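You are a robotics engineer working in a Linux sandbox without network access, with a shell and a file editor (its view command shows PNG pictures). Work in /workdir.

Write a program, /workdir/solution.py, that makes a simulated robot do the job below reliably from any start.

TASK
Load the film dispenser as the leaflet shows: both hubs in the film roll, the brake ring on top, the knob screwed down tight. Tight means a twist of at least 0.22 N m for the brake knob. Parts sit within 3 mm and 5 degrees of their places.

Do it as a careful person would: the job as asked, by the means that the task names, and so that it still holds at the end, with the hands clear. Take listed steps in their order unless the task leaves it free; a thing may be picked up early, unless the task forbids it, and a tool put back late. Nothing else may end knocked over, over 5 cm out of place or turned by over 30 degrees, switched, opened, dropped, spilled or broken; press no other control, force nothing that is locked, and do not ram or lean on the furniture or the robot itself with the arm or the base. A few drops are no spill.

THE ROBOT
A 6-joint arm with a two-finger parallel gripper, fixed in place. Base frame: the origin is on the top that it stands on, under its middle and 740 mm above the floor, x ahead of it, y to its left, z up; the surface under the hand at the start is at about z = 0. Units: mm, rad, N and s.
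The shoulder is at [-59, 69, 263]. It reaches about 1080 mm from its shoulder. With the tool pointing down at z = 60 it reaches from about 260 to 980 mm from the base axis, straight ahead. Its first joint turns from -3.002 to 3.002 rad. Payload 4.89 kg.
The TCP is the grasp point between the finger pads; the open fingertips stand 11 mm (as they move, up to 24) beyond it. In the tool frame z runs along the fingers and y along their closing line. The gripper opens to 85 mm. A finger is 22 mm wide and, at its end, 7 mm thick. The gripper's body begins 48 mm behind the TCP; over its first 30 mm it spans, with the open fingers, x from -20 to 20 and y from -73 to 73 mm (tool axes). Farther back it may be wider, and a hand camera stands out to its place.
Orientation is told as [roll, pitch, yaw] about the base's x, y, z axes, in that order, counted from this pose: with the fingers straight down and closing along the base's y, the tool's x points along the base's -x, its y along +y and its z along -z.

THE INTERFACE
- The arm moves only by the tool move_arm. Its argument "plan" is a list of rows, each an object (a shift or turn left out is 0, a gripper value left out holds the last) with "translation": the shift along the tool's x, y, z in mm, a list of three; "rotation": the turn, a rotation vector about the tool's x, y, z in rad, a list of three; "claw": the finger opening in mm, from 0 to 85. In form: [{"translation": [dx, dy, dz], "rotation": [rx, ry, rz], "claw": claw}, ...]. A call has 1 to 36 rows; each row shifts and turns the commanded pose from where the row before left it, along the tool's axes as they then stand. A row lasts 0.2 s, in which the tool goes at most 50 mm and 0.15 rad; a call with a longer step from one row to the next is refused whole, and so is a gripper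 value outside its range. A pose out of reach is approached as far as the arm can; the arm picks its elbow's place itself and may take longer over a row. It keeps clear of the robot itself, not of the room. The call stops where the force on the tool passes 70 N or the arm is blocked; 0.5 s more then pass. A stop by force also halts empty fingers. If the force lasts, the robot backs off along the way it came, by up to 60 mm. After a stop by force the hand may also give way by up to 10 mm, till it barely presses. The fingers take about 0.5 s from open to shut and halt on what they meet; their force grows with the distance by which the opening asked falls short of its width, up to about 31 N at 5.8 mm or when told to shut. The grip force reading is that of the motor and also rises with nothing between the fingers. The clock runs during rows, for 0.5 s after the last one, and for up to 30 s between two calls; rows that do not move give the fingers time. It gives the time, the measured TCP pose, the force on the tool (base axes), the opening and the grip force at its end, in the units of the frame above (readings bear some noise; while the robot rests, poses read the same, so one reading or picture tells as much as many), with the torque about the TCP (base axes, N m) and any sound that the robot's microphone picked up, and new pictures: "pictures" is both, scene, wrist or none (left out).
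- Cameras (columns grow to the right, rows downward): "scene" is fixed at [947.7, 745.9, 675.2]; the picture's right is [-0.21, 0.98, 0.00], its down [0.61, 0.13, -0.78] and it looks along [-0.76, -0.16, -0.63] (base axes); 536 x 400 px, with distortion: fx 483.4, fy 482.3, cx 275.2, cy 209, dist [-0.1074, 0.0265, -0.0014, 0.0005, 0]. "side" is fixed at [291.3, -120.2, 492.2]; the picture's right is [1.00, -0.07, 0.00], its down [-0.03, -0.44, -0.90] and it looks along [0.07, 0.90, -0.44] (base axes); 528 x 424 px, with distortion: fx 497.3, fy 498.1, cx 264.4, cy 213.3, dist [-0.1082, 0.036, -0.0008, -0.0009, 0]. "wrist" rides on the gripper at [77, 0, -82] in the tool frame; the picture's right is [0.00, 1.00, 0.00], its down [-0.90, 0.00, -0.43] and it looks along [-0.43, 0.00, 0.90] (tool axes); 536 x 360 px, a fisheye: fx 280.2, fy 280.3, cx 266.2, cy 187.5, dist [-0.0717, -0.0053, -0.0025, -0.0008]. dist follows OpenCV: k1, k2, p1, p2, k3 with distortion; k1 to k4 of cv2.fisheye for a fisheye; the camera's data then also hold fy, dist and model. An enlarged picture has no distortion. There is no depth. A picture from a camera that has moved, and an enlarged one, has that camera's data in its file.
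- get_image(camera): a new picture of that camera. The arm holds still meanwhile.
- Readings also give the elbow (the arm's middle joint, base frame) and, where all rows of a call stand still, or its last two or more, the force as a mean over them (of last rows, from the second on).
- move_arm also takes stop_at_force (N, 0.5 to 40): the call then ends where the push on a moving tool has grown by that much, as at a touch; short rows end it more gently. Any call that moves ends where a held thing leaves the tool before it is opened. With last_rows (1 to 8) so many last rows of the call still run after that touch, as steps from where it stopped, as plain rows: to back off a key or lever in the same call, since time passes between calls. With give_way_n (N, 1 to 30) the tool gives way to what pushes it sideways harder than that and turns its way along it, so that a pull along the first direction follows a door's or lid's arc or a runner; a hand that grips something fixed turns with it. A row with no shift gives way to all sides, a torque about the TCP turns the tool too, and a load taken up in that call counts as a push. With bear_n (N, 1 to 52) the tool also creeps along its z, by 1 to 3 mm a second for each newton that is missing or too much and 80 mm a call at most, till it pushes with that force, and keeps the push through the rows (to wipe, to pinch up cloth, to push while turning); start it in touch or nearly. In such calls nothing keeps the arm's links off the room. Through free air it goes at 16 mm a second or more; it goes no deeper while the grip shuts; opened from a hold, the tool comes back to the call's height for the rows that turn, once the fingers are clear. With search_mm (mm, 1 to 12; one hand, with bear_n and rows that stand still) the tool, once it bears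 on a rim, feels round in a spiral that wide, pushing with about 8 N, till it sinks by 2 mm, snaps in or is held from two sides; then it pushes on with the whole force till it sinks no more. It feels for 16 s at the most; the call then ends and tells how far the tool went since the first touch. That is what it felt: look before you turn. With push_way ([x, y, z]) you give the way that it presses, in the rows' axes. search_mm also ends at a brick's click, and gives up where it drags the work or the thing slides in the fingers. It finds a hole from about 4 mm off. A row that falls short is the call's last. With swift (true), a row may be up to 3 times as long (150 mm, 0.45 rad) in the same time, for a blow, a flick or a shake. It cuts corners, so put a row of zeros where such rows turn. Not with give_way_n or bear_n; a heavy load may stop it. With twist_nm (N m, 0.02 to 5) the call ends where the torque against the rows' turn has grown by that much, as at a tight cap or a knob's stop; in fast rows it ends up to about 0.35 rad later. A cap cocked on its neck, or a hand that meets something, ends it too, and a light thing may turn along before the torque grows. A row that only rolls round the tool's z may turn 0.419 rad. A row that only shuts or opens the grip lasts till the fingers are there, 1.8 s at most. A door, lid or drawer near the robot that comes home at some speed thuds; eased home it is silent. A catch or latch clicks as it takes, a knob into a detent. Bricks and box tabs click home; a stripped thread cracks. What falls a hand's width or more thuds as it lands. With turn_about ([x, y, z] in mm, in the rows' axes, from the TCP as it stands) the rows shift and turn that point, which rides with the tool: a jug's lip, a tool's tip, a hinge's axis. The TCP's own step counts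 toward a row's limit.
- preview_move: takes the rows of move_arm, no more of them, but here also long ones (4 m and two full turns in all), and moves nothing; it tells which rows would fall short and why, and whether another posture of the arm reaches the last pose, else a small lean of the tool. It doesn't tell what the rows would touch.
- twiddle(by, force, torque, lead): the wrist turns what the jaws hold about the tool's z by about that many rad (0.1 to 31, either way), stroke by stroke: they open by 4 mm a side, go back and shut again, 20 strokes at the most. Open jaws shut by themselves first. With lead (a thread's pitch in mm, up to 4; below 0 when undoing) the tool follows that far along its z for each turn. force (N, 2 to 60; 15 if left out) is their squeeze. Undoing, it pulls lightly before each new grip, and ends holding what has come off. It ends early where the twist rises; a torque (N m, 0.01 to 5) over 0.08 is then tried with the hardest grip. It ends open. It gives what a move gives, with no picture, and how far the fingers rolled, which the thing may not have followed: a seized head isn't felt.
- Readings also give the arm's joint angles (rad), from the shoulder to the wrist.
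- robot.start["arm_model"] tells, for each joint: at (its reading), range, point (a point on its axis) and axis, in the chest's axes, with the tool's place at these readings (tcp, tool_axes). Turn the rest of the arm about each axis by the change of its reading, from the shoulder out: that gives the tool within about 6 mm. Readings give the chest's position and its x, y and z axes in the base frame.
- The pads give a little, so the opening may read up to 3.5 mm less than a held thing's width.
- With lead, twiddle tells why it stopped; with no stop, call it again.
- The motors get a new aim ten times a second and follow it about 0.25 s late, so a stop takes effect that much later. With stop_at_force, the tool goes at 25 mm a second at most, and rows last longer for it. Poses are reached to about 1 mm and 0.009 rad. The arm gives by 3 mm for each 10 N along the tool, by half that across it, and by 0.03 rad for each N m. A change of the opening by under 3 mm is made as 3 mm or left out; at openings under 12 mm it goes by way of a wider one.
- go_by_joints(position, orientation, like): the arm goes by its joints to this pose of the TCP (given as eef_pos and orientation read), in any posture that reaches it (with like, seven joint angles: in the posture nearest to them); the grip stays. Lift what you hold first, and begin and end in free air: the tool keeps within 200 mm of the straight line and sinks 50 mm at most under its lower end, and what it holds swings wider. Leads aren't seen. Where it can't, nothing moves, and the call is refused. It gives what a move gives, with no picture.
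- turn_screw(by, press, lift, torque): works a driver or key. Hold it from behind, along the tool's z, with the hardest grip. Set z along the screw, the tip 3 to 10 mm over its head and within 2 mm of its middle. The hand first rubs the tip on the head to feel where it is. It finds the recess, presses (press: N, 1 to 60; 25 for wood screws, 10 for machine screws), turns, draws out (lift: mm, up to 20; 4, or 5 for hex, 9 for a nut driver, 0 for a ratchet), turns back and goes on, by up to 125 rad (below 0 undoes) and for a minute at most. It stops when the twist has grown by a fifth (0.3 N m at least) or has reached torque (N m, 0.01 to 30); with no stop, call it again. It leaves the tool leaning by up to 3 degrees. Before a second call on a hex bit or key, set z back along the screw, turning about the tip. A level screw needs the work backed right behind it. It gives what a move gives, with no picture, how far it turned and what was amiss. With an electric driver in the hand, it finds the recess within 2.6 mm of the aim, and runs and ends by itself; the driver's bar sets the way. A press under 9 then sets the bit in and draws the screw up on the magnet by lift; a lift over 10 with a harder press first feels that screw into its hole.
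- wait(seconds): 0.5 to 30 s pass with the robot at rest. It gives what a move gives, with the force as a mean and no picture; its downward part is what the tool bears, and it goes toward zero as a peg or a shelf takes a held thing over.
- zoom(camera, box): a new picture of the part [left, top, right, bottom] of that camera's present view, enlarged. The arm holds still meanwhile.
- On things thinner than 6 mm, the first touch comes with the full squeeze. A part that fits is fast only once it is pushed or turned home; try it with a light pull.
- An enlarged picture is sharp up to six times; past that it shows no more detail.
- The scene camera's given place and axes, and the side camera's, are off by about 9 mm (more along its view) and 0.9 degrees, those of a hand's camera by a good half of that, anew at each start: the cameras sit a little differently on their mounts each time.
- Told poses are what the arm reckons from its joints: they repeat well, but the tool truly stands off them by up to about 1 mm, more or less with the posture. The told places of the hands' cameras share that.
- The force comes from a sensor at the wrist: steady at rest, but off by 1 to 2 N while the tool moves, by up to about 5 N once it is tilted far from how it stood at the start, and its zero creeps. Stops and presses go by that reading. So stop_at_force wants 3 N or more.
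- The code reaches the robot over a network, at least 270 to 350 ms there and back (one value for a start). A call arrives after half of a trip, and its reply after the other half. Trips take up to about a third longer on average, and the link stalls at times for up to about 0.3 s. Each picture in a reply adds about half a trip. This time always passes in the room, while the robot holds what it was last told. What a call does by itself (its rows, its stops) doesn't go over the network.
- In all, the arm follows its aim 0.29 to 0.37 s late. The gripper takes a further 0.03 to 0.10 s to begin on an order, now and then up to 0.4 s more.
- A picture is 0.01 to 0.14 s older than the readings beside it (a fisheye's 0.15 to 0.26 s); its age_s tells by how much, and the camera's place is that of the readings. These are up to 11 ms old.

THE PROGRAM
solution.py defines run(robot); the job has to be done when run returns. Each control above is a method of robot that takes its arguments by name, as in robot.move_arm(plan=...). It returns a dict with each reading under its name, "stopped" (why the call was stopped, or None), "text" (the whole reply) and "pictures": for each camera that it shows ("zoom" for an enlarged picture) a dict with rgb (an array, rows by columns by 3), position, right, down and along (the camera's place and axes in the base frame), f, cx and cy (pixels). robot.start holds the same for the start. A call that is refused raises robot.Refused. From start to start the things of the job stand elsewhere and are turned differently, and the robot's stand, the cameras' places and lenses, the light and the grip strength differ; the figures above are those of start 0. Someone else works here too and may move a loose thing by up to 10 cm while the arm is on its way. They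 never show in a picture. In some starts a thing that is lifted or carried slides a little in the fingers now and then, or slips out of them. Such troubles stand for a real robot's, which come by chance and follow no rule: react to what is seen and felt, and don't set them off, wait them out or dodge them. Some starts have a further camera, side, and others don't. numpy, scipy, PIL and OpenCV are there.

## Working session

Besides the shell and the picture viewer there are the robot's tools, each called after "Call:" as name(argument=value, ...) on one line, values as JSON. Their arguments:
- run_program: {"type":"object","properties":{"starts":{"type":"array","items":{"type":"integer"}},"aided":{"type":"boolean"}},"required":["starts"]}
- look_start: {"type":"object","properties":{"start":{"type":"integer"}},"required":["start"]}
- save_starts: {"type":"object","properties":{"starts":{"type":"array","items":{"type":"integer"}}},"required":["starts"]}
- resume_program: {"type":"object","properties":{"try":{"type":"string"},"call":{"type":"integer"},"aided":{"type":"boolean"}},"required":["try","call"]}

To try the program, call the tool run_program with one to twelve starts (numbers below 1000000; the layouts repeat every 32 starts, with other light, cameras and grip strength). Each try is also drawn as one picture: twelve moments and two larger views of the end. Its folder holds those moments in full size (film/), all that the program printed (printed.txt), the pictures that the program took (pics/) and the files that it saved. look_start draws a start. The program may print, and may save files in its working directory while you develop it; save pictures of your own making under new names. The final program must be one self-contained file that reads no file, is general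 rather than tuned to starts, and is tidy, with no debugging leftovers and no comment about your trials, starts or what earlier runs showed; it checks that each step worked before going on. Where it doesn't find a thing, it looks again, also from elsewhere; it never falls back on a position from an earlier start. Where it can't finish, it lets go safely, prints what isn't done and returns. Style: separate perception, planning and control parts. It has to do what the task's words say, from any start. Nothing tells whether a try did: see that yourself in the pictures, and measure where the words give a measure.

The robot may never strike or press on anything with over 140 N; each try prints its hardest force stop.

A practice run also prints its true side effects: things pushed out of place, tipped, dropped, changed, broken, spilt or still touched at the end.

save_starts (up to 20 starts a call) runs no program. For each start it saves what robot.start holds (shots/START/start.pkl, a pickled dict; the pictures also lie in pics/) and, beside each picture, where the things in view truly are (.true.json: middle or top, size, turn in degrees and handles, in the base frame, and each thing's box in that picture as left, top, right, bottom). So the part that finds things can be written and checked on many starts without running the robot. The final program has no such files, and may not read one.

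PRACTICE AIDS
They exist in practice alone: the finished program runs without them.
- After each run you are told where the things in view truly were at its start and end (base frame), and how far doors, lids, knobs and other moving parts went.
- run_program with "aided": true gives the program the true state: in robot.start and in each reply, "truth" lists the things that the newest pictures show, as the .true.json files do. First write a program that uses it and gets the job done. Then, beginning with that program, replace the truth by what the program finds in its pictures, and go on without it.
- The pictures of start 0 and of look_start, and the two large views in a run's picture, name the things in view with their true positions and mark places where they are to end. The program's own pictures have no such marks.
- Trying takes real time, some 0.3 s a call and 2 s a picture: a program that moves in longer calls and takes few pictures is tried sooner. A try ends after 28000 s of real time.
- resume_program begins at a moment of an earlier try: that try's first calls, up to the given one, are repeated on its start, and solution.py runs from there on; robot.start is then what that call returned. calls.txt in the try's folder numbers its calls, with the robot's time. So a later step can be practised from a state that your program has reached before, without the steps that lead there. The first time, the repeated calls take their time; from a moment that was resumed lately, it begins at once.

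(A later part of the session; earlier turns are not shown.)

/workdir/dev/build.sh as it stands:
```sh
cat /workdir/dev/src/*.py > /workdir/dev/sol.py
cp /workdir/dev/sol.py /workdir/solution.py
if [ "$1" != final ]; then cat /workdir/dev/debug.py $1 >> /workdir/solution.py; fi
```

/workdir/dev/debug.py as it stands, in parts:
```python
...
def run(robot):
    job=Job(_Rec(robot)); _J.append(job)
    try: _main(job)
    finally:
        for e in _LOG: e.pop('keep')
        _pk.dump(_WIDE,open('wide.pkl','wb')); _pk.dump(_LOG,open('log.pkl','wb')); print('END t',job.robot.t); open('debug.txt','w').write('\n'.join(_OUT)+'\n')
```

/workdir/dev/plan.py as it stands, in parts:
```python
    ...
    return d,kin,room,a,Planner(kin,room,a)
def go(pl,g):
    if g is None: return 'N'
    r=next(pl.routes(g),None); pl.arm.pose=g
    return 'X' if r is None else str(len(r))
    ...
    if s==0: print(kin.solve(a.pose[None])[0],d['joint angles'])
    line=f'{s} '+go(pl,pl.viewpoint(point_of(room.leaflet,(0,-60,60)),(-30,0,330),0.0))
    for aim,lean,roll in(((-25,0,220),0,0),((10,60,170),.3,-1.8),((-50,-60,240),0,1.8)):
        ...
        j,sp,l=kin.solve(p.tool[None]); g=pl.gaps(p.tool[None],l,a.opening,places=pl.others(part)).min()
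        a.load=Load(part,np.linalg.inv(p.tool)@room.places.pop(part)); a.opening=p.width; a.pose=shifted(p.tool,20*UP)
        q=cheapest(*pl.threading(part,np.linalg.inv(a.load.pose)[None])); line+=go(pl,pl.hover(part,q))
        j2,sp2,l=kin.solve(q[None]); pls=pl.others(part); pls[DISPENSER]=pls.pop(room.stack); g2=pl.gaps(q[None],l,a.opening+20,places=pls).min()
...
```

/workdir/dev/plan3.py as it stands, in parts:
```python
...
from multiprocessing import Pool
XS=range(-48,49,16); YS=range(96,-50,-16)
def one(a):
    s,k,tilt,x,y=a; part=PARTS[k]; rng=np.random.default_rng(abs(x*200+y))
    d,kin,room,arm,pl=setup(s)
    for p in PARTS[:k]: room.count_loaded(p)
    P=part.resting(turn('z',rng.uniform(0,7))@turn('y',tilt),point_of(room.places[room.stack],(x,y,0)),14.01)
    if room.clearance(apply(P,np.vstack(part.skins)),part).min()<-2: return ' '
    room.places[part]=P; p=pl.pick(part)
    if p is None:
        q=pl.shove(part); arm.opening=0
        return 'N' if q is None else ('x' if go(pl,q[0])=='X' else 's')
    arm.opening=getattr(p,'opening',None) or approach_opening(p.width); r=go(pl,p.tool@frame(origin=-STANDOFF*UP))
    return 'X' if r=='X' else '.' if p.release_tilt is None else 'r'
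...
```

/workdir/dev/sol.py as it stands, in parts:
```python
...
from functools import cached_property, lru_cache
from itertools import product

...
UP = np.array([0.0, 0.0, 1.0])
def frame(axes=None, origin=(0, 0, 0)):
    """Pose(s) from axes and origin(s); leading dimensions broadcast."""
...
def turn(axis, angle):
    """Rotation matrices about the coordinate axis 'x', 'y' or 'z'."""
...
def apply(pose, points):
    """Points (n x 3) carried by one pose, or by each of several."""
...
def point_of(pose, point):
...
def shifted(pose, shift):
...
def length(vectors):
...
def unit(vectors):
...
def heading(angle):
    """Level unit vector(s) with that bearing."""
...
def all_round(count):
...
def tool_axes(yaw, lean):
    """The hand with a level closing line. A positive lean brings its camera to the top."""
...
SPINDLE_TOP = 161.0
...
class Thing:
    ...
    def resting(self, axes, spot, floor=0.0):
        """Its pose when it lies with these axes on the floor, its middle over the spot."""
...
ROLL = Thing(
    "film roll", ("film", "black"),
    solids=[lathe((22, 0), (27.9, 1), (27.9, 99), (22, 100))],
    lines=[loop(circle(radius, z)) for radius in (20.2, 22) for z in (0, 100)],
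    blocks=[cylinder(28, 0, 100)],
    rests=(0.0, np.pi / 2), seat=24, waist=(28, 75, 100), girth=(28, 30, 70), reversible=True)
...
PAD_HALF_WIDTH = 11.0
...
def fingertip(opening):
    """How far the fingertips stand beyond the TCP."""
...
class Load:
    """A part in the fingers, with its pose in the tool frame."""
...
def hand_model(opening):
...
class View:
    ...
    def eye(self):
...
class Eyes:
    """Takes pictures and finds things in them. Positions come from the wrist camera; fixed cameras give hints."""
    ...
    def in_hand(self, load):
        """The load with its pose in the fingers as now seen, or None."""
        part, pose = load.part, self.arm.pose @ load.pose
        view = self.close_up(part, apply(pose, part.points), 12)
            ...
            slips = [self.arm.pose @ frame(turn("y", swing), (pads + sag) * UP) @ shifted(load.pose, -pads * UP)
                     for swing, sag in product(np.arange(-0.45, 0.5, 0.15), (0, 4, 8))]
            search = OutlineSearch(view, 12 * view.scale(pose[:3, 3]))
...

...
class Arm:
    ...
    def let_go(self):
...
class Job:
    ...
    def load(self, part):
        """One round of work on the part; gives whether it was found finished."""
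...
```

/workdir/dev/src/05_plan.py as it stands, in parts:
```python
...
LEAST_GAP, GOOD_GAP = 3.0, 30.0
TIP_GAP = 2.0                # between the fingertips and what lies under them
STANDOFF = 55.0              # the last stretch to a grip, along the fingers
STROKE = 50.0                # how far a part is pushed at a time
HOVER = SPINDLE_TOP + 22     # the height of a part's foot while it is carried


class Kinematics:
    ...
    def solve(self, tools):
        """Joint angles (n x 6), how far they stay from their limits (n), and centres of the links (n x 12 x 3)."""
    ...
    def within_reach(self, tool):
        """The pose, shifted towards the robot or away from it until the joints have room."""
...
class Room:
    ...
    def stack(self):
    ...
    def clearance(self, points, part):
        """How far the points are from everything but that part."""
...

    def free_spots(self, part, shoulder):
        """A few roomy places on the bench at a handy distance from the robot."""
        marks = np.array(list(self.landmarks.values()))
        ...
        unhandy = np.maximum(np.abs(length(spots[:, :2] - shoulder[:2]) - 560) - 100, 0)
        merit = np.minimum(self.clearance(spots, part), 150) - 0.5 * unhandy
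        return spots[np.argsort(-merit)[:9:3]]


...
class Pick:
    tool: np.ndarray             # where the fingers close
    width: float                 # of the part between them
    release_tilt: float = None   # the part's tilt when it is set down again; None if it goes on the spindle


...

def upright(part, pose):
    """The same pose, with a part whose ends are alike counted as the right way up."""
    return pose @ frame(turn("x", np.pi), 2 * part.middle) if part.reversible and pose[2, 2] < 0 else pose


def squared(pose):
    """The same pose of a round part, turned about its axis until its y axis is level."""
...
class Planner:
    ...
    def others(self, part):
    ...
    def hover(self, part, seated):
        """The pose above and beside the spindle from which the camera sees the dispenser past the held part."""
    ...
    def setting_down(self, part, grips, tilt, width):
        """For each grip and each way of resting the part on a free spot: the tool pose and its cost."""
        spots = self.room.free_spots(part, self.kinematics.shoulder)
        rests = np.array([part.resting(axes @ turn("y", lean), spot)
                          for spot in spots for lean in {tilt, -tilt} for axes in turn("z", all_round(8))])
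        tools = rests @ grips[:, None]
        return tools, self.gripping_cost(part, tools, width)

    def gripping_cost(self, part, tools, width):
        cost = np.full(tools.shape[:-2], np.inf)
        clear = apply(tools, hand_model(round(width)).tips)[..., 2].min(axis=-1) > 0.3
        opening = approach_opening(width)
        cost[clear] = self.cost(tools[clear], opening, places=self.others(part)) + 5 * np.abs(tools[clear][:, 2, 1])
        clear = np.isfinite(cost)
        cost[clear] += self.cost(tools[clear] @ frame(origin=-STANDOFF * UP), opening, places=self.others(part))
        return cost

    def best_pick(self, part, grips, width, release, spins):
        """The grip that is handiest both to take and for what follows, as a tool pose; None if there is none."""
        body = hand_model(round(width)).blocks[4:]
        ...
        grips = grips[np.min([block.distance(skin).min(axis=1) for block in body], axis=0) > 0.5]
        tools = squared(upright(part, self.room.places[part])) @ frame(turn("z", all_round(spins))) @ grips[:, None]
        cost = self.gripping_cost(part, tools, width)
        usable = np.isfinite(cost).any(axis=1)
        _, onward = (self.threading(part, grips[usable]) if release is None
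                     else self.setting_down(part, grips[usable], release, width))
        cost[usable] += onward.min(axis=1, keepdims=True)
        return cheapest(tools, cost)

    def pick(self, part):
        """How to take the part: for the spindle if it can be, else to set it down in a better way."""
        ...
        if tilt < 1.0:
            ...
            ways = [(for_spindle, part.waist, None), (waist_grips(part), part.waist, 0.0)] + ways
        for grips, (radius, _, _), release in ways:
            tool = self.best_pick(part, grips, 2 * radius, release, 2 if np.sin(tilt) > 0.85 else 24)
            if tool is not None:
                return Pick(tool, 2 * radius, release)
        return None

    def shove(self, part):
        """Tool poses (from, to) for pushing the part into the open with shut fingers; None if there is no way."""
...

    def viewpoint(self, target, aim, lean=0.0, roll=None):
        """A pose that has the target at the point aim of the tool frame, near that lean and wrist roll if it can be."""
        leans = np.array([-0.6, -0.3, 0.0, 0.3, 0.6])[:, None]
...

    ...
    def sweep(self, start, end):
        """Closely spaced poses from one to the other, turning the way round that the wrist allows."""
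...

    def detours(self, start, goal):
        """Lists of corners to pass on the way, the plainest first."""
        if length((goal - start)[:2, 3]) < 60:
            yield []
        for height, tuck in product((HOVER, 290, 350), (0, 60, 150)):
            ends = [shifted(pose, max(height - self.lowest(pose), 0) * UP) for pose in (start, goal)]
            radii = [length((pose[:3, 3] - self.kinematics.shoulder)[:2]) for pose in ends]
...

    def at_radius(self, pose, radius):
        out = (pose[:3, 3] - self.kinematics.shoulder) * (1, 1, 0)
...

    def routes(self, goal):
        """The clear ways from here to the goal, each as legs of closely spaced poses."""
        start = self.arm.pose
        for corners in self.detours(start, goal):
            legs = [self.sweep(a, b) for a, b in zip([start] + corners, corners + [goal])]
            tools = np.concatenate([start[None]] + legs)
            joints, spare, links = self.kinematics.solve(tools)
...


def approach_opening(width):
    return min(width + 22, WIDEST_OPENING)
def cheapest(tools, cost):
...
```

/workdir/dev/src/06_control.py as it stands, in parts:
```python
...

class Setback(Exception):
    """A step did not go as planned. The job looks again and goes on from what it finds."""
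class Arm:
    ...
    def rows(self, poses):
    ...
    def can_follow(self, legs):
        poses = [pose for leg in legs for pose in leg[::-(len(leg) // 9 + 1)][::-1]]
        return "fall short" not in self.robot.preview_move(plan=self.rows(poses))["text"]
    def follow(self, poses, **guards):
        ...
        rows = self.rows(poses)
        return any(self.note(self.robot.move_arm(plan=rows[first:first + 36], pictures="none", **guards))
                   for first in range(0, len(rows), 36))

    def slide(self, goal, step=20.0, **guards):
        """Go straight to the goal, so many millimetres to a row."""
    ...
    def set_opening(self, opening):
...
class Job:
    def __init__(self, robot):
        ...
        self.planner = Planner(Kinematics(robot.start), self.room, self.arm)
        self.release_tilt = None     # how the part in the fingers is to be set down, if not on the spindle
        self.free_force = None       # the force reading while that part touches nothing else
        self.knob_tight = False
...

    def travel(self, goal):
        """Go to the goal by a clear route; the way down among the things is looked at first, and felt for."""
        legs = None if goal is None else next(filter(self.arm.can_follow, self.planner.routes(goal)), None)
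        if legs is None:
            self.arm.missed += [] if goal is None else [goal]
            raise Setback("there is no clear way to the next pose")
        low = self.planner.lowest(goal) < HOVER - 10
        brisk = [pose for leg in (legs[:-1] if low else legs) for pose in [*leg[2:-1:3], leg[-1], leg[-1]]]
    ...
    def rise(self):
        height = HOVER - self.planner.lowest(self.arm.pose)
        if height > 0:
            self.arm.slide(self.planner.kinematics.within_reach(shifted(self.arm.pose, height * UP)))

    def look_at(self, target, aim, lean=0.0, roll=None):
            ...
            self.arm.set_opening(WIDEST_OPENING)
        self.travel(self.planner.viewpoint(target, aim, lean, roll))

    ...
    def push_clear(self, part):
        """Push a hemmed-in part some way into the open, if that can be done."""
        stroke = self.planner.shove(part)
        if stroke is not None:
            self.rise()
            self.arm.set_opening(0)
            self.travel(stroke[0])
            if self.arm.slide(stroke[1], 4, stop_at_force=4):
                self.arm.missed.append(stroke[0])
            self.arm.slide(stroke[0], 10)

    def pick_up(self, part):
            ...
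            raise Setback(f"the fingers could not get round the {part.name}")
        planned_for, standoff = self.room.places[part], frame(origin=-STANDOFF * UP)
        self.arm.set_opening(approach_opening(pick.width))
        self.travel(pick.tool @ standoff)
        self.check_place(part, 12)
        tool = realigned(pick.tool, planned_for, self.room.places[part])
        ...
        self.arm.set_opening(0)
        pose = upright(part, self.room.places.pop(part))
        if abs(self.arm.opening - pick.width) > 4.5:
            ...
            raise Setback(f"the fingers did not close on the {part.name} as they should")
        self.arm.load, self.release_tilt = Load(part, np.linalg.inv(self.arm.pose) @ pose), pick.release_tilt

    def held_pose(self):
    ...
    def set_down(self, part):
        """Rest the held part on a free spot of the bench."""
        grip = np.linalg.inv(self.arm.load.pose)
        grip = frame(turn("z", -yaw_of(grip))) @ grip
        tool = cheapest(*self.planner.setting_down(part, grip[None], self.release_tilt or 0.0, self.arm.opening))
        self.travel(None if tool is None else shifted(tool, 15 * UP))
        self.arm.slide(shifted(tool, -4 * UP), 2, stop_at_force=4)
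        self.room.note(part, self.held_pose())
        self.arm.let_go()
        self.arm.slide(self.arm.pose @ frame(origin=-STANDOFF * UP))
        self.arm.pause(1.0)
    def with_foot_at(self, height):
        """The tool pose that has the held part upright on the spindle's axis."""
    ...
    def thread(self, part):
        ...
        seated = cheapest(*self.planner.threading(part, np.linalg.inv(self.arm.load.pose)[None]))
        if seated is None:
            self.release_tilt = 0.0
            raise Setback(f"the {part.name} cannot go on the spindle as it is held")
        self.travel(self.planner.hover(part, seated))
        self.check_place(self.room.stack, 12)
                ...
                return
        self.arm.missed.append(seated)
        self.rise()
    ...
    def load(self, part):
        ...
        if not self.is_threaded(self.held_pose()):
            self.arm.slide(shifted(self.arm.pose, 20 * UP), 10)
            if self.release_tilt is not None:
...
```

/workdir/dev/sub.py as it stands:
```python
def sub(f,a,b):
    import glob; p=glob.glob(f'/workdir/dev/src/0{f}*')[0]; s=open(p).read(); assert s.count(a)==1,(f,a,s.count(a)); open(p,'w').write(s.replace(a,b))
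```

```bash
cd /workdir && python dev/t.py
```

```text
[[ 0.71  0.   -0.71 14.26]
 [-0.    1.   -0.   -1.39]
 [ 0.71  0.    0.71 43.8 ]
 [ 0.    0.    0.    1.  ]]
[[inf inf inf inf inf inf inf inf inf inf inf inf inf inf inf inf inf inf inf inf inf inf inf inf]] [[ 300. -630.    0.]
 [ 240. -630.    0.]
 [ 270. -660.    0.]]
[[-1.32  1.08  0.97  1.3   1.82 -0.27]
 [-1.15  1.95  0.   -0.81  2.27  1.01]]
-0.03 [ 5  6 18] [-33. -31. -10.]; -0.03 [5 6] [-59. -25.]; -0.03 [5 6] [-59. -26.]; -0.03 [5 6] [-59. -22.]; -0.03 [5 6] [-62. -22.]; -0.03 [5 6] [-62. -24.]; -0.03 [5 6] [-62. -22.]; -0.03 [ 5  6 11 12] [-70. -14.  -4. -23.]; -0.03 [ 5  6 11 12] [-70. -14.  -4. -23.]; -0.03 [ 5  6 11 12] [-70. -14.  -4. -23.]; -0.03 [5 6] [-59. -21.]; -0.03 [5 6] [-59. -21.]; -0.03 [5 6] [-59. -21.]; -0.03 [5 6] [-56. -22.]; -0.03 [5 6] [-56. -22.]; -0.03 [5 6] [-56. -22.]; -0.03 [5 6] [-69. -21.]; -0.03 [5 6] [-69. -21.]; -0.03 [5 6] [-69. -21.]; -0.03 [5 6] [-58. -21.]; -0.03 [5 6] [-58. -21.]; -0.03 [5 6] [-58. -21.]; -0.03 [5 6] [-57. -22.]; -0.03 [5 6] [-57. -22.]; -0.03 [5 6] [-57. -22.]; -0.03 [5 6] [-68. -22.]; -0.03 [5 6] [-68. -22.]; -0.03 [5 6] [-68. -22.]; 
[[-1.32  1.08  0.97  1.3   1.82 -0.27]
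 [-1.15  2.    0.2   5.    2.29  2.06]]
-0.44 [ 0 11 12 13 14 15 16 17 18] [-220.    2.   -5.  -67.  -41.  -54.  -39.  -35.  -10.]; -0.24 [ 5  6 11 12 14 15 16 17] [-72. -13. -25. -37. -58. -39. -42. -38.]; -0.24 [ 5  6 11 12 14 15 16 17] [-72. -13. -26. -39. -58. -39. -43. -40.]; -1.07 [ 4  5  6 11 12 13 14 15 16 17] [-33. -72. -13. -54. -69. -48. -39. -58. -57. -54.]; -0.36 [ 5  6 11 12 13 14 15 16 17] [-64.   3. -50. -64. -46. -57. -57. -55. -61.]; -0.29 [ 5  6 11 12 13 14 15 16 17] [-64.   3. -44. -57. -44. -51. -53. -52. -57.]; -0.84 [ 4  5  6 10 11 12 13 14 15 16 17] [-34. -64.   3.   4. -57. -68. -51. -25. -42. -49. -40.]; -0.85 [ 4  5 10 11 12 13 14 15 16 17] [-14. -35. -22. -47. -58. -54.  -4. -42. -28. -18.]; -0.54 [ 5 10 11 12 13 14 15 16 17] [-35.   4. -56. -67. -52. -53. -63. -56. -48.]; -1.03 [ 4  5 10 11 12 13 14 15 16 17] [-36. -35. -32. -43. -55. -54.   6. -50. -18.  -8.]; -0.27 [ 5  6 11 12 14 15] [-67. -17.  11.   2. -17. -39.]; -0.25 [ 5  6 11 12 14 15] [-67. -17.  11.   2. -26. -39.]; -0.81 [ 4  5  6 11 12 14 15] [-27. -67. -17.  11.   2. -45. -45.]; -0.32 [ 4  5  6 11 12 14 15] [  8. -58.   5.  -7. -17. -57. -38.]; -0.32 [ 5  6 11 12 14 15] [-58.   5.  -7. -17. -44. -38.]; -0.63 [ 4  5  6 11 12 14 15] [-29. -58.   5.  -7. -17. -25. -38.]; -0.66 [ 4  5 11 12 14 15] [-15. -41. -29. -41.  -4. -42.]; -0.48 [ 5 11 12 14 15] [-41. -29. -41. -45. -44.]; -0.80 [ 4  5 11 12 14 15] [-33. -41. -29. -41.   6. -50.]; -0.27 [ 5  6 11 12 14 15] [-67. -11.   6.  -3.   7. -38.]; -0.27 [ 5  6 11 12 14 15] [-67. -11.   6.  -3.   2. -38.]; -0.67 [ 4  5  6 11 12 14 15] [-25. -67. -11.   6.  -3. -22. -38.]; -0.34 [ 4  5  6 11 12 14 15] [  6. -56.   7.  -9. -19. -21. -38.]; -0.34 [ 5  6 11 12 14 15] [-56.   7.  -9. -19. -16. -38.]; -0.49 [ 4  5  6 11 12 14 15] [-27. -56.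   7.  -9. -19. -15. -38.]; -0.53 [ 4  5 11 12 14 15] [-15. -43. -28. -40.   1. -38.]; -0.46 [ 5 11 12 14 15] [-43. -28. -40. -19. -38.]; -0.66 [ 4  5 11 12 14 15] [-31. -43. -28. -40.   9. -38.]; 
[[-1.32  1.08  0.97  1.3   1.82 -0.27]
 [-1.34  1.76  1.01  5.14  1.73  2.98]]
-0.86 [ 9 13 16 17 18] [  9. -45. -38. -25. -10.]; -0.47 [11 12 13 16 17] [-11. -22. -44. -44. -43.]; -0.55 [11 12 13 16 17] [-11. -22. -44. -44. -43.]; -0.90 [ 4 11 12 13 14 15 16 17] [ -8. -11. -22. -56. -40. -40. -58. -55.]; -0.69 [11 12 13 14 15 16 17] [ -2. -14. -56. -51. -45. -49. -43.]; -0.65 [11 12 13 14 15 16 17] [ -2. -14. -52. -62. -35. -41. -43.]; -0.90 [ 4 11 12 13 14 15 16 17] [ -9.  -2. -14. -66. -56. -74. -65. -67.]; -0.98 [10 11 12 13 14 15 16 17] [  9.  14.   5. -67. -42. -64. -43. -49.]; -0.68 [10 11 12 13 14 15 16 17] [  9.  14.   5. -67. -62. -50. -65. -69.]; -1.00 [ 4 10 11 12 13 14 15 16 17] [-14.   9.  14.   5. -67. -42. -64. -42. -49.]; -0.38 [11 12 13 16 17] [ -8. -20. -43. -42. -43.]; -0.42 [11 12 13 16 17] [ -8. -20. -43. -42. -43.]; -0.73 [ 4 11 12 13 14 16 17] [-17.  -8. -20. -43. -40. -42. -43.]; -0.54 [11 12 13 16 17] [  5.  -8. -43. -40. -43.]; -0.51 [11 12 13 16 17] [  5.  -8. -43. -40. -43.]; -0.73 [ 4 11 12 13 14 15 16 17] [-20.   5.  -8. -43. -56. -18. -40. -43.]; -0.80 [ 4 10 11 12 13 14 15 16 17] [ -9.  12.   5.  -6. -56. -57. -65. -55. -54.]; -0.53 [10 11 12 13 14 15 16 17] [ 12.   5.  -6. -56. -62. -44. -55. -54.]; -0.82 [ 4 10 11 12 13 14 15 16 17] [-26.  12.   5.  -6. -56. -56. -74. -55. -54.]; -0.38 [11 12 13 16 17] [ -5. -18. -45. -42. -43.]; -0.38 [11 12 13 16 17] [ -5. -18. -45. -42. -43.]; -0.62 [ 4 11 12 13 16 17] [-15.  -5. -18. -45. -42. -43.]; -0.44 [11 12 13 14 16 17] [  5.  -6. -44. -29. -41. -43.]; -0.41 [11 12 13 14 16 17] [  5.  -6. -44. -29.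 -41. -43.]; -0.61 [ 4 11 12 13 14 16 17] [-18.   5.  -6. -44. -31. -41. -43.]; -0.69 [ 4 10 11 12 13 14 15 16 17] [-12.  14.   3.  -8. -58. -57. -26. -52. -47.]; -0.44 [10 11 12 13 14 15 16 17] [ 14.   3.  -8. -58. -56. -19. -52. -47.]; -0.69 [ 4 10 11 12 13 14 15 16 17] [-24.  14.   3.  -8. -58. -56. -28. -52. -47.]; 
[[-1.32  1.08  0.97  1.3   1.82 -0.27]
 [-1.62  1.74  0.99  5.28  1.02 -2.48]]
-0.52 [ 5  6 10 11 12 13 14 15 16 17 18] [-43. -29. -50. -22. -31. -45.  -2. -49. -17.  -8. -10.]; -0.52 [ 5  6  8  9 11 12 13 14 16 17] [ -5.   5.   6.   5. -16. -36. -45. -36. -25. -16.]; -0.57 [ 4  5  6  8  9 11 12 13 14 15 16 17] [ 14. -68. -43.   6.   5.  11. -10. -45. -58. -65. -11. -20.]; -0.89 [ 2  4  5  6  8  9 11 12 13 14 15 16 17] [ 11. -14. -58. -47.   6.   5.   6. -13. -45. -26.  -3. -11.   3.]; -0.52 [ 5 10 11 12 13 14 15 16 17] [ 14.   7.   8. -12. -62. -52. -51. -56. -64.]; -0.67 [ 4  5  6 11 12 13 14 15 16 17] [  6. -58. -47. -15. -25. -62. -50. -72. -48. -36.]; -1.01 [ 2  4  5  6 11 12 13 14 15 16 17] [  2. -23. -43. -31. -35. -46. -62. -32. -22. -48. -36.]; -1.97 [ 1  2  3  4 13 14 15 16 17] [ -47. -103.    8.  -65.  -26.  -10.  -18.  -24.  -14.]; -1.91 [ 1  2  4  5  6 10 13 14 15 16 17] [  6. -88. -41.   1.  13.  -2. -26. -10. -40. -24. -14.]; -1.95 [ 1  2  4 13 14 15 16 17] [ -26. -100.  -48.  -26.  -10.  -18.  -24.  -14.]; -0.52 [13 14 16 17] [-64. -15. -33. -21.]; -0.52 [ 5  6 13 14 16 17] [-18.   8. -64. -27. -33. -21.]; -0.70 [ 4  5 13 14 16 17] [  4.  -5. -64. -15. -33. -21.]; -0.52 [13 14 15 16 17] [-64. -52. -12. -59. -48.]; -0.53 [ 5 13 14 16 17] [ -4. -64. -36. -59. -48.]; -0.82 [ 4  5 13 14 15 16 17] [ -9.  10. -64. -36.  -5. -59. -48.]; -1.75 [ 1  2  3  4 13 14 15 16 17] [-67. -34.   1. -72. -40. -16. -19. -19. -16.]; -1.70 [ 1  2  4 13 14 15 16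 17] [-22. -34. -82. -40. -16. -19. -19. -16.]; -1.73 [ 1  2  4 13 14 15 16 17] [-42. -34. -73. -40. -16. -19. -19. -16.]; -0.52 [13 14 16 17] [-63. -21. -40. -28.]; -0.52 [ 5 13 14 16 17] [ 12. -63. -21. -40. -28.]; -0.58 [ 4 13 14 16 17] [-11. -63. -21. -40. -28.]; -0.52 [13 14 16 17] [-65. -39. -62. -51.]; -0.52 [13 14 16 17] [-65. -39. -62. -51.]; -0.69 [ 4 13 14 16 17] [-20. -65. -39. -62. -51.]; -1.53 [ 1  2  3  4 13 14 15 16 17] [-65.   4.   1. -74. -41. -19. -16. -27. -18.]; -1.52 [ 1  2  4 13 14 15 16 17] [-24.   4. -82. -41. -19. -16. -27. -18.]; -1.52 [ 1  2  4 13 14 15 16 17] [-38.   4. -75. -41. -19. -16. -27. -18.]; 
[ 252.12 -138.94   15.71] [ 0.94 -0.01  0.35]
[[ -0.94   0.01  -0.35  -0.03   7.85   0.  ]
 [ -0.81   0.01  -0.58  -0.03  -0.43   0.  ]
 [ -0.53   0.01  -0.85  -0.03  44.61   0.  ]
 [ -0.16   0.    -0.99  -0.03  54.5    0.  ]
 [  0.23  -0.    -0.97  -0.03  53.19   0.  ]
 [  0.58  -0.01  -0.81  -0.03  42.71   0.  ]
 [  0.85  -0.01  -0.53  -0.03 -22.33   5.  ]
 [  0.85  -0.01  -0.53  -0.03 -22.33   5.  ]
 [  0.58  -0.01  -0.81  -0.03  42.71   0.  ]
 [  0.23  -0.    -0.97  -0.03  53.19   0.  ]
 [ -0.16   0.    -0.99  -0.03  54.5    0.  ]
 [ -0.53   0.01  -0.85  -0.03  44.61   0.  ]
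 [ -0.81   0.01  -0.58  -0.03  31.78   0.  ]]
```

```bash
cd /workdir && python - <<'E'
import sys; sys.path.insert(0,'dev')
from sub import sub
sub(5,'''HOVER = SPINDLE_TOP + 22     # the height of a part's foot while it is carried
''','''LIFT = 35.0                  # the height of a part's foot over the open bench,
HOVER = SPINDLE_TOP + 22     # and over everything on it
''')
sub(5,'''    def free_spots(self, part, shoulder):
        """A few roomy places on the bench at a handy distance from the robot."""''','''    def free_spots(self, part, shoulder):
        """A few roomy places, far from the bench's edge and handy for the robot, each with how awkward it is."""''')
sub(5,'''        merit = np.minimum(self.clearance(spots, part), 150) - 0.5 * unhandy
        return spots[np.argsort(-merit)[:9:3]]
''','''        outward = np.maximum(-apply(np.linalg.inv(self.leaflet), spots)[:, 1] - 180, 0)
        cost = 0.005 * (unhandy + outward) - 0.01 * np.minimum(self.clearance(spots, part), 130)
        for _ in range(3):
            best = cost.argmin()
            yield spots[best], cost[best]
            cost[length(spots - spots[best]) < 70] += 10
''')
sub(5,'''def upright(part, pose):''','''def upright(part, pose, up=UP):''')
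sub(5,'''if part.reversible and pose[2, 2] < 0 else pose''','''if part.reversible and pose[:3, 2] @ up < 0 else pose''')
sub(5,'''        spots = self.room.free_spots(part, self.kinematics.shoulder)
        rests = np.array([part.resting(axes @ turn("y", lean), spot)
                          for spot in spots for lean in {tilt, -tilt} for axes in turn("z", all_round(8))])
        tools = rests @ grips[:, None]
        return tools, self.gripping_cost(part, tools, width)

    def gripping_cost(self, part, tools, width):
        cost = np.full(tools.shape[:-2], np.inf)
        clear = apply(tools, hand_model(round(width)).tips)[..., 2].min(axis=-1) > 0.3
        opening = approach_opening(width)
''','''        rests, costs = zip(*[(part.resting(axes @ turn("y", lean), spot), cost)
                             for spot, cost in self.room.free_spots(part, self.kinematics.shoulder)
                             for lean in {tilt, -tilt} for axes in turn("z", all_round(8))])
        tools = np.array(rests) @ grips[:, None]
        return tools, self.gripping_cost(part, tools, width, width + ROOMY) + costs

    def gripping_cost(self, part, tools, width, opening):
        cost = np.full(tools.shape[:-2], np.inf)
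        clear = apply(tools, hand_model(round(width)).tips)[..., 2].min(axis=-1) > 0.3
''')
sub(5,'''STANDOFF = 55.0 ''','''ROOMY, SNUG = 22.0, 8.0      # how much wider than a part the fingers come round it
STANDOFF = 55.0 ''')
sub(5,'''STROKE = 50.0                # how far a part is pushed at a time
''','')
sub(5,'''    def best_pick(self, part, grips, width, release, spins):
        """The grip that is handiest both to take and for what follows, as a tool pose; None if there is none."""''',
'''    def best_pick(self, part, grips, width, opening, release):
        """The one of the grips that is handiest both to take and for what follows; None if there is none."""''')
sub(5,'''        tools = squared(upright(part, self.room.places[part])) @ frame(turn("z", all_round(spins))) @ grips[:, None]
        cost = self.gripping_cost(part, tools, width)
''','''        pose = squared(upright(part, self.room.places[part]))
        tools = pose @ frame(turn("z", all_round(24 if abs(pose[2, 2]) > 0.53 else 2))) @ grips[:, None]
        cost = self.gripping_cost(part, tools, width, opening)
''')
sub(5,'''        cost[usable] += onward.min(axis=1, keepdims=True)
        return cheapest(tools, cost)
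''','''        cost[usable] += onward.min(axis=1, keepdims=True)
        return next((Pick(tool, width, opening, release) for tool in cheapest(tools, cost)), None)
''')
sub(5,'''        for grips, (radius, _, _), release in ways:
            tool = self.best_pick(part, grips, 2 * radius, release, 2 if np.sin(tilt) > 0.85 else 24)
            if tool is not None:
                return Pick(tool, 2 * radius, release)
        return None
''','''        picks = (self.best_pick(part, grips, 2 * radius, 2 * radius + spare, release)
                 for spare, (grips, (radius, _, _), release) in product((ROOMY, SNUG), ways))
        return next(filter(None, picks), None)
''')
sub(5,'''    width: float                 # of the part between them
''','''    width: float                 # of the part between them
    opening: float               # with which they come round it
''')
s=open('dev/src/05_plan.py').read()
a=s.index('    def shove('); b=s.index('    def viewpoint(')
s=s[:a]+'''    def shoves(self, part):
        """Pairs of tool poses (from, to) for pushing the part into the open with shut fingers, the best first."""
        pose = self.room.places[part]
        middle, skin = point_of(pose, part.middle), apply(pose, np.vstack(part.skins))
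        axes = tool_axes(all_round(16)[:, None], np.array([-0.5, 0.0, 0.5, 0.85, 1.15])).reshape(-1, 3, 3)
        tips = apply(frame(axes), hand_model(0).tips)
        lowest = tips[np.arange(len(axes)), tips[..., 2].argmin(axis=1)] - fingertip(0) * axes[..., 2]
        centred = frame(axes, middle * (1, 1, 0) + (skin[:, 2].min() + TIP_GAP - lowest) * UP - fingertip(0) * axes[..., 2])
        steps = np.arange(0, 51, 10.0)
        strokes, costs = [], []
        for way in heading(all_round(16)):
            gaps = np.array([self.room.clearance(skin + step * way + 5 * UP, part).min() for step in steps])
            tools = shifted(centred, (((skin - middle) @ way).min() - PAD_HALF_WIDTH - 3 + steps)[:, None, None] * way)
            cost = np.maximum.accumulate(self.cost(tools, 0, places=self.others(part)))
            cost += (2 * way @ unit(middle - self.room.middle) - 0.3 * (np.minimum(gaps, GOOD_GAP) + steps))[:, None]
            cost[(steps < 20) | (np.minimum.accumulate(gaps) < min(gaps[0], 0) - 4)] = np.inf
            strokes.append(np.stack(np.broadcast_arrays(tools[0], tools), axis=2))
            costs.append(cost)
        return cheapest(np.array(strokes), np.array(costs))

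'''+s[b:]
a=s.index('def approach_opening(')
s=s[:a]+'''def cheapest(options, cost):
    """The few cheapest of the options that are possible at all."""
    order = np.argsort(cost, axis=None)[:4]
    return options[np.unravel_index(order[np.isfinite(cost.ravel()[order])], cost.shape)]
'''
open('dev/src/05_plan.py','w').write(s)
sub(5,'''    def viewpoint(self, target, aim, lean=0.0, roll=None):
        """A pose that has the''','''    def viewpoints(self, target, aim, lean=0.0, roll=None):
        """Poses that have the''')
sub(5,'''    def detours(self, start, goal):
        """Lists of corners to pass on the way, the plainest first."""
        if length((goal - start)[:2, 3]) < 60:''','''    def low_road(self, start, goal):
        """Corners that take a load towards the goal no higher than it has to be, for as far as there is ample room."""
        corners = [start]
        for height in (LIFT, LIFT + 50):
            first = self.at_least(corners[-1], height)
            way = self.at_least(np.concatenate([first[None], self.sweep(first, shifted(goal, (first - goal)[2, 3] * UP))]), height)
            _, spare, links = self.kinematics.solve(way)
            gaps = self.gaps(way, links, self.arm.opening, self.arm.load)
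            clear = (gaps > np.minimum(gaps[:, :1] - 2, 45)).all(axis=0) & (spare > min(spare[0] - 0.01, 0.2))
            corners += [first, way[np.cumprod(clear).sum() - 1]]
            if clear.all():
                break
        return corners[1:]

    def high_roads(self, start, goal):
        if length((goal - start)[:2, 3]) < 60:''')
sub(5,'''[shifted(pose, max(height - self.lowest(pose), 0) * UP) for pose in (start, goal)]''','''[self.at_least(pose, height) for pose in (start, goal)]''')
sub(5,'''    def at_radius(self, pose, radius):''','''    def roads(self, start, goal):
        """Lists of corners to pass on the way, the plainest first."""
        if self.arm.load:
            low = self.low_road(start, goal)
            yield from (low + corners for corners in islice(self.high_roads(low[-1], goal), 4))
        yield from self.high_roads(start, goal)
        first, last = (pose @ frame(origin=-2 * STANDOFF * UP) for pose in (start, goal))
        yield from ([first] + corners + [last] for corners in islice(self.high_roads(first, last), 4))

    def at_least(self, tools, height):
        """The poses, raised as far as is needed to have the fingers and their load that high."""
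        return shifted(tools, np.maximum(height - self.lowest(tools), 0)[..., None] * UP)

    def at_radius(self, pose, radius):''')
sub(5,'''        for corners in self.detours(start, goal):
            legs = [self.sweep(a, b) for a, b in zip([start] + corners, corners + [goal])]
''','''        for corners in self.roads(start, goal):
            legs = [self.sweep(a, b) for a, b in zip([start] + corners, corners + [goal])]
            legs = [leg for leg in legs[:-1] if len(leg) > 1] + legs[-1:]
''')
sub(1,'from itertools import product','from itertools import islice, product')

sub(6,'''leg[::-(len(leg) // 9 + 1)][::-1]]''','''leg[::-(len(leg) // (MOST_ROWS // len(legs)) + 1)][::-1]]''')
sub(6,'''plan=rows[first:first + 36], pictures="none", **guards))
                   for first in range(0, len(rows), 36))''','''plan=rows[first:first + MOST_ROWS], pictures="none", **guards))
                   for first in range(0, len(rows), MOST_ROWS))''')
sub(6,'''class Setback(''','''MOST_ROWS = 36


class Setback(''')
sub(6,'''    def travel(self, goal):
        """Go to the goal by a clear route; the way down among the things is looked at first, and felt for."""
        legs = None if goal is None else next(filter(self.arm.can_follow, self.planner.routes(goal)), None)
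        if legs is None:
            self.arm.missed += [] if goal is None else [goal]
            raise Setback("there is no clear way to the next pose")
''','''    def travel(self, *goals):
        """Go to the first of the goals that has a clear route; the way down is looked at first, and felt for."""
        for goal in goals:
            legs = next(filter(self.arm.can_follow, self.planner.routes(goal)), None)
            if legs is not None:
                break
            self.arm.missed.append(goal)
        else:
            raise Setback("there is no clear way to the next pose")
''')
sub(6,'''        height = HOVER - self.planner.lowest(self.arm.pose)
        if height > 0:
            self.arm.slide(self.planner.kinematics.within_reach(shifted(self.arm.pose, height * UP)))
''','''        if self.planner.lowest(self.arm.pose) < HOVER:
            self.arm.slide(self.planner.kinematics.within_reach(self.planner.at_least(self.arm.pose, HOVER)))
''')
sub(6,'self.travel(self.planner.viewpoint(target','self.travel(*self.planner.viewpoints(target')
sub(6,'''        stroke = self.planner.shove(part)
        if stroke is not None:
            self.rise()
            self.arm.set_opening(0)
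            self.travel(stroke[0])
            if self.arm.slide(stroke[1], 4, stop_at_force=4):
                self.arm.missed.append(stroke[0])
            self.arm.slide(stroke[0], 10)
''','''        for start, end in self.planner.shoves(part)[:1]:
            self.arm.set_opening(0)
            self.travel(backed_off(start))
            if self.arm.slide(start, 5, stop_at_force=4) or self.arm.slide(end, 4, stop_at_force=4):
                self.arm.missed.append(start)
            self.arm.slide(backed_off(start), 10)
''')
sub(6,'''        planned_for, standoff = self.room.places[part], frame(origin=-STANDOFF * UP)
        self.arm.set_opening(approach_opening(pick.width))
        self.travel(pick.tool @ standoff)
''','''        planned_for = self.room.places[part]
        self.arm.set_opening(pick.opening)
        self.travel(backed_off(pick.tool))
''')
sub(6,'upright(part, self.room.places.pop(part))','upright(part, self.room.places.pop(part), -self.arm.pose[:3, 2])')
sub(6,'approach_opening(pick.width)','pick.opening')
sub(6,'''        self.arm.load, self.release_tilt = Load(part, np.linalg.inv(self.arm.pose) @ pose), pick.release_tilt
''','''        self.arm.load = Load(part, np.linalg.inv(self.arm.pose) @ pose)
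        self.taken_at, self.release_tilt = tool, pick.release_tilt
''')
sub(6,'''        self.release_tilt = None     # how the part in the fingers is to be set down, if not on the spindle
        self.free_force = None       # the force reading while that part touches nothing else''','''        self.taken_at = None         # where the fingers closed on the part that they hold
        self.release_tilt = None     # how it is to be set down, if not on the spindle
        self.free_force = None       # the force reading while it touches nothing else''')
sub(6,'''free spot of the bench."""''','''free spot of the bench, or else where it was taken."""''')
sub(6,'''        tool = cheapest(*self.planner.setting_down(part, grip[None], self.release_tilt or 0.0, self.arm.opening))
        self.travel(None if tool is None else shifted(tool, 15 * UP))
        self.arm.slide(shifted(tool, -4 * UP), 2, stop_at_force=4)
''','''        tools = cheapest(*self.planner.setting_down(part, grip[None], self.release_tilt or 0.0, self.arm.opening))
        if not len(tools):
            self.arm.missed.append(self.taken_at)
        self.travel(*(shifted(tool, LIFT * UP) for tool in (*tools, self.taken_at)))
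        self.arm.slide(shifted(self.arm.pose, -(LIFT + 4) * UP), 2.5, stop_at_force=4)
''')
sub(6,'''self.arm.slide(self.arm.pose @ frame(origin=-STANDOFF * UP))''','''self.arm.slide(backed_off(self.arm.pose))''')
sub(6,'''        if seated is None:''','''        if not len(seated):''')
sub(6,'self.travel(self.planner.hover(part, seated))','self.travel(*self.planner.hover(part, seated))')
sub(6,'self.arm.missed.append(seated)','self.arm.missed.append(self.with_foot_at(part.seat))')
sub(6,'self.arm.slide(shifted(self.arm.pose, 20 * UP), 10)','self.arm.slide(self.planner.at_least(self.arm.pose, LIFT), 15)')
p='dev/src/06_control.py'; s=open(p).read(); open(p,'w').write(s.replace('tool @ standoff','backed_off(tool)'))
sub(5,'self.cost(tools[clear] @ frame(origin=-STANDOFF * UP),','self.cost(backed_off(tools[clear]),')
sub(5,'''        first, last = (pose @ frame(origin=-2 * STANDOFF * UP) for pose in (start, goal))
''','''        first, last = backed_off(start), backed_off(goal, 2 * STANDOFF)
''')
sub(5,'''def upright(''','''def backed_off(tools, distance=STANDOFF):
    return tools @ frame(origin=-distance * UP)


def upright(''')
sub(5,'''            cost = np.maximum.accumulate(self.cost(tools, 0, places=self.others(part)))
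''','''            cost = np.maximum.accumulate(self.cost(tools, 0, places=self.others(part))) + self.cost(backed_off(tools[0]), 0)
            cost[:, axes[..., 2] @ way < -0.1] = np.inf
''')
sub(4,"(0, 4, 8))]","(0, 5, 10, 15, 20))]")
E
sed -i 's/def go(pl,g):/def go(pl,g):\n    if g is not None and g.ndim==3: g=g[0] if len(g) else None/; s/pl.viewpoint(/pl.viewpoints(/; s/approach_opening(p.width)/p.opening/; s/q=cheapest(\*pl.threading(part,np.linalg.inv(a.load.pose)\[None\]))/&[0]/; s/shifted(p.tool,20\*UP)/shifted(p.tool,35*UP)/' dev/plan.py
sed -i 's/q=pl.shove(part);/q=next(iter(pl.shoves(part)),None);/; s/if room.clearance(apply(P,np.vstack(part.skins)),part)/if room.clearance(apply(P,np.vstack(part.skins))+3*UP,part)/' dev/plan3.py
bash dev/build.sh; timeout 500 python dev/plan.py | cut -c1-175
```

```text
[[1.05 0.2  1.58 1.77 1.57 1.05]] [1.045, 0.195, 0.0, 1.578, 1.773, 1.571, 1.045]
0 2221 | 252 l-0.75 s0.91/1.07 g27/18 | 232 l+0.23 s0.56/1.40 g92/10 | 261 l-0.00 s0.81/1.40 g67/28 | 251 l-0.00 s1.40/1.40 g43/24 | 261 l+0.00 s0.96/1.06 g29/27 4s
1 2222 | 262 l-0.75 s0.65/0.65 g30/17 | 252 l-0.00 s1.16/1.05 g105/ 8 | 261 l-0.00 s1.09/1.14 g67/28 | 251 l+0.07 s0.94/1.24 g21/24 | 251 l+0.00 s1.19/1.14 g14/27 3s
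2 2221 | 242 l-0.75 s0.65/0.70 g30/17 | 262 l-0.00 s1.08/1.40 g48/ 8 | 261 l-0.00 s0.55/1.40 g64/28 | 261 l-0.00 s0.97/1.40 g43/24 | 251 l+0.00 s1.24/1.13 g47/27 3s
3 2233 | 242 l-0.75 s0.73/0.81 g30/17 | 242 l+0.15 s0.68/0.69 g101/ 9 | 251 l-0.00 s1.08/0.65 g41/28 | 241 l-0.00 s1.25/0.63 g43/24 | 261 l+0.00 s0.97/0.61 g47/27 3s
4 2222 | 252 l+0.90 s0.71/1.18 g34/17 | 242 l-0.00 s1.04/1.40 g114/ 8 | 241 l+0.22 s0.51/1.49 g49/25 | 261 l-0.00 s0.62/1.40 g43/24 | 251 l+0.00 s1.25/1.19 g30/27 3s
5 2221 | 262 l-0.75 s0.65/0.89 g30/17 | 262 l-0.45 s0.57/1.19 g80/13 | 241 l-0.00 s1.10/0.89 g43/28 | 261 l-0.00 s1.26/1.08 g43/24 | 251 l+0.00 s1.12/1.03 g24/27 3s
6 2221 | 252 l-0.75 s0.65/0.66 g30/17 | 262 l-0.00 s0.98/0.62 g121/ 8 | 251 l-0.00 s0.64/0.62 g57/28 | 251 l-0.00 s0.60/0.62 g38/24 | NOPICK 4s
7 2221 | 252 l-0.75 s0.91/0.89 g30/17 | 242 l-0.00 s1.22/0.78 g84/ 8 | 251 l+0.53 s0.50/0.88 g50/26 | 251 l-0.00 s0.93/0.74 g35/24 | 261 l+0.00 s1.24/0.72 g47/27 3s
8 2221 | 242 l-0.75 s0.65/0.78 g30/17 | 262 l-0.00 s1.00/1.40 g121/ 8 | 251 l-0.00 s1.23/1.31 g24/28 | 251 l-0.00 s0.85/1.40 g26/24 | 261 l+0.00 s0.64/1.14 g47/27 4s
9 2222 | 232 l+0.90 s1.36/1.21 g32/17 | 262 l-0.00 s1.17/1.40 g97/ 8 | 351 l+0.07 s0.44/1.47 g39/29 | 251 l-0.00 s1.27/1.40 g30/24 | 251 l+0.00 s1.40/0.97 g47/27 4s
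10 2233 | 242 l-0.75 s0.97/0.88 g30/17 | 262 l+0.53 s0.53/0.98 g68/15 | 261 l-0.00 s0.70/0.72 g67/28 | 251 l-0.00 s1.29/0.70 g30/24 | 261 l+0.00 s1.17/0.68 g47/27 2s
11 2221 | 262 l-0.75 s0.65/0.73 g30/17 | 262 l-0.00 s0.59/0.66 g85/ 8 | 251 l-0.00 s0.72/0.66 g67/28 | 251 l-0.00 s0.66/1.26 g43/24 | 261 l+0.00 s1.33/1.00 g47/27 4s
12 3222 | 252 l-0.75 s0.72/0.66 g30/17 | 242 l-0.00 s0.98/1.40 g121/ 8 | 251 l-0.00 s1.34/1.40 g49/28 | 241 l-0.00 s1.23/1.40 g31/24 | 251 l+0.00 s0.29/1.21 g21/27 4s
13 2223 | 262 l-0.75 s0.95/0.67 g30/ 9 | 262 l-0.00 s0.64/0.60 g89/ 8 | 241 l-0.30 s0.57/1.08 g30/31 | 231 l-0.00 s1.35/0.74 g29/24 | 261 l+0.00 s1.38/0.73 g47/27 3s
14 2223 | 242 l-0.75 s0.76/0.91 g30/17 | 262 l-0.45 s0.60/1.07 g105/13 | 261 l-0.00 s0.95/0.74 g39/28 | 261 l-0.00 s1.09/0.74 g43/24 | 251 l+0.00 s1.40/0.73 g47/27 3s
15 2222 | 272 l-0.75 s0.66/1.20 g30/17 | 262 l-0.00 s1.33/1.15 g83/ 8 | 261 l-0.00 s1.11/1.15 g67/28 | 251 l-0.00 s1.09/1.15 g43/24 | 251 l+0.00 s0.40/1.15 g35/27 4s
16 2221 | 242 l-0.75 s0.65/0.72 g30/17 | 262 l-0.53 s0.53/1.13 g74/15 | 261 l-0.00 s1.29/0.77 g46/28 | 251 l-0.00 s1.35/0.77 g43/24 | 251 l+0.00 s1.33/0.89 g47/27 3s
17 1222 | 242 l-0.75 s0.65/0.56 g30/17 | 262 l-0.00 s0.66/0.95 g118/ 8 | 261 l-0.00 s1.01/0.95 g67/28 | 261 l-0.00 s1.09/0.95 g43/24 | 261 l+0.00 s0.22/0.95 g12/27 4s
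18 2221 | 242 l-0.75 s0.88/0.91 g30/17 | 242 l+0.07 s1.19/0.70 g120/ 8 | 261 l-0.00 s0.82/0.69 g31/28 | 261 l-0.00 s1.29/0.69 g43/24 | 261 l+0.00 s1.04/0.68 g27/27 3s
19 2221 | 252 l-0.75 s0.65/1.12 g30/17 | 242 l-0.00 s1.40/1.40 g62/ 8 | 251 l-0.00 s0.99/0.89 g67/28 | 251 l-0.00 s0.78/0.89 g24/24 | 261 l+0.00 s0.35/1.03 g29/27 4s
20 2222 | 252 l-0.75 s0.69/0.61 g30/17 | 262 l-0.00 s0.65/0.72 g121/ 8 | 251 l-0.00 s0.86/0.72 g67/28 | 261 l-0.00 s0.67/0.72 g43/24 | NOPICK 4s
21 2221 | 242 l-0.75 s0.69/0.75 g30/18 | 262 l-0.00 s0.65/0.60 g24/ 8 | 261 l-0.00 s0.62/1.36 g47/28 | 251 l-0.00 s1.01/1.38 g43/24 | 261 l+0.00 s1.39/1.06 g47/27 4s
22 2221 | 262 l-0.75 s0.65/0.85 g30/17 | 262 l-0.15 s0.59/1.13 g88/ 9 | 251 l-0.15 s0.56/1.12 g39/29 | 241 l-0.00 s1.16/1.06 g26/24 | 251 l+0.00 s0.97/0.97 g42/27 4s
23 2222 | 252 l-0.75 s0.65/0.89 g30/18 | 262 l-0.00 s1.25/1.17 g56/ 8 | 261 l-0.00 s1.15/1.17 g67/28 | 241 l-0.00 s0.97/0.91 g27/24 | 351 l+0.00 s0.71/1.01 g47/27 4s
24 2221 | 262 l-0.75 s0.67/1.02 g30/17 | 262 l-0.38 s0.59/1.20 g116/12 | 261 l-0.00 s1.32/0.81 g48/28 | 241 l-0.00 s0.70/0.81 g26/24 | 251 l+0.00 s1.26/1.11 g47/27 4s
25 1222 | 262 l-0.68 s0.74/0.59 g41/12 | 262 l-0.00 s0.63/1.19 g121/ 8 | 251 l-0.00 s1.18/1.40 g67/28 | 241 l-0.00 s1.31/1.40 g43/24 | 251 l+0.00 s0.77/0.99 g47/27 4s
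26 2221 | 252 l-0.75 s0.91/1.08 g27/17 | 262 l+0.07 s0.62/1.14 g79/ 8 | 241 l+0.37 s0.51/1.02 g63/31 | 251 l-0.00 s1.40/1.26 g32/24 | 261 l+0.00 s1.00/1.12 g41/27 3s
27 2221 | 262 l-0.68 s0.72/0.76 g31/12 | 252 l-0.00 s1.07/0.83 g52/ 8 | 261 l-0.00 s1.40/0.57 g67/28 | 261 l-0.00 s1.13/0.57 g43/24 | 241 l+0.00 s1.10/1.07 g30/27 4s
28 2221 | 242 l-0.75 s0.66/1.01 g25/17 | 242 l-0.00 s0.66/1.08 g78/ 8 | 221 l+0.45 s0.43/1.17 g61/31 | 251 l-0.00 s1.33/1.09 g43/24 | 261 l+0.00 s1.22/1.00 g47/27 4s
29 2222 | 242 l-0.75 s0.65/1.08 g30/17 | 262 l-0.68 s0.54/0.72 g45/19 | 261 l+0.15 s0.54/1.25 g66/29 | 251 l-0.00 s1.16/1.30 g38/24 | 251 l+0.00 s1.40/1.19 g47/27 4s
30 2222 | 252 l-0.75 s0.69/0.42 g28/12 | 262 l-0.00 s0.75/1.32 g113/ 8 | 261 l-0.00 s1.02/1.32 g67/28 | 251 l-0.00 s1.40/1.32 g43/24 | 251 l+0.00 s1.31/1.15 g47/27 4s
31 2222 | 262 l-0.75 s0.72/1.16 g30/17 | 262 l-0.00 s1.15/0.69 g74/ 8 | 241 l-0.00 s0.59/0.69 g58/28 | 251 l-0.00 s0.71/0.69 g43/24 | 241 l+0.00 s1.40/0.97 g 5/27 4s
```

```bash
cd /workdir && python - <<'E'
import sys; sys.path.insert(0,'dev')
from sub import sub
sub(1,'''def unit(vectors):''','''def apart(poses, other):
    """How far poses are from another, with turns counted at a hand's length."""
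    return length(apply(poses - other, 100 * np.eye(3))).max(axis=-1)


def unit(vectors):''')
sub(5,'(length(apply(flat, np.eye(3) * 100) - apply(failed, np.eye(3) * 100)).max(axis=1) < 70)','(apart(flat, failed) < 70)')
sub(6,'length(apply(self.arm.pose, 100 * np.eye(3)) - apply(goal, 100 * np.eye(3))).max() > 12','apart(self.arm.pose, goal) > 12')
sub(5,'''corners + [goal])]
            legs = [leg for leg in legs[:-1] if len(leg) > 1] + legs[-1:]
''','''corners + [goal]) if apart(a, b) > 0.5 or b is goal]
''')
E
bash dev/build.sh; sed -i 's/YS=range(96,-50,-16)/YS=range(80,10,-16)/' dev/plan3.py; timeout 570 python dev/plan3.py "[(0,0,0),(0,2,0),(0,3,0),(0,4,0),(8,3,0),(8,2,np.pi),(8,4,.7),(3,3,0),(5,4,0)]"
```

```text
[(0, 0, 0), (0, 2, 0), (0, 3, 0), (0, 4, 0), (8, 3, 0), (8, 2, 3.141592653589793), (8, 4, 0.7), (3, 3, 0), (5, 4, 0)] 190.33260869979858
.           . | .           . | . .   .   . . | .           . | . .   .   . . | r           r | X           r | N N   .   . . | .           .
.           . | .         . . | . .       . . | . r       r . | . .       . . | r           r | r r       r r | N N       . . | . r       r .
. .       . . | . r       r . | . . s s s s . | . r s s s r . | . . s s s s . | r r       r r | r r s   s r r | N N N s s . . | . r s s s r r
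. . r s r . . | .           . | . .       . . | r           r | . .       s . | r           r | r           X | s N       . . | r           r
. . . . . . . |               | .           . | r           r | .           . |               | r           r | s           . | r           r
```

```bash
cd /workdir && cat > dev/x_drop.py <<'E'

_DROPPED=set(); _ih=Eyes.in_hand
def _in(s,load):
    job=_J[0]
    if load.part not in _DROPPED and load.part is not ROLL:
        _DROPPED.add(load.part); rng=np.random.default_rng(int(abs(job.arm.pose[0,3])*100))
        spot=point_of(job.room.places[job.room.stack],(rng.uniform(-35,35),rng.uniform(35,55),0))
        job.arm.slide(shifted(job.arm.pose,spot-job.room.spindle)); job.arm.let_go()
        raise Setback('TEST DROP '+load.part.name)
    return _ih(s,load)
Eyes.in_hand=_in
E
cat >> dev/debug.py <<'E'
_LOST=[0]; _loc=Job.locate
def _locate(s,th):
    try: return _loc(s,th)
    except Setback as e:
        _LOST[0]+='nowhere' in str(e)
        if _LOST[0]>2: raise SystemExit
        raise
Job.locate=_locate
E
sed -i 's/^    try: _main(job)/&\n    except SystemExit: print("GAVE UP")/' dev/debug.py; bash dev/build.sh dev/x_drop.py
```

```text
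(no output)
```

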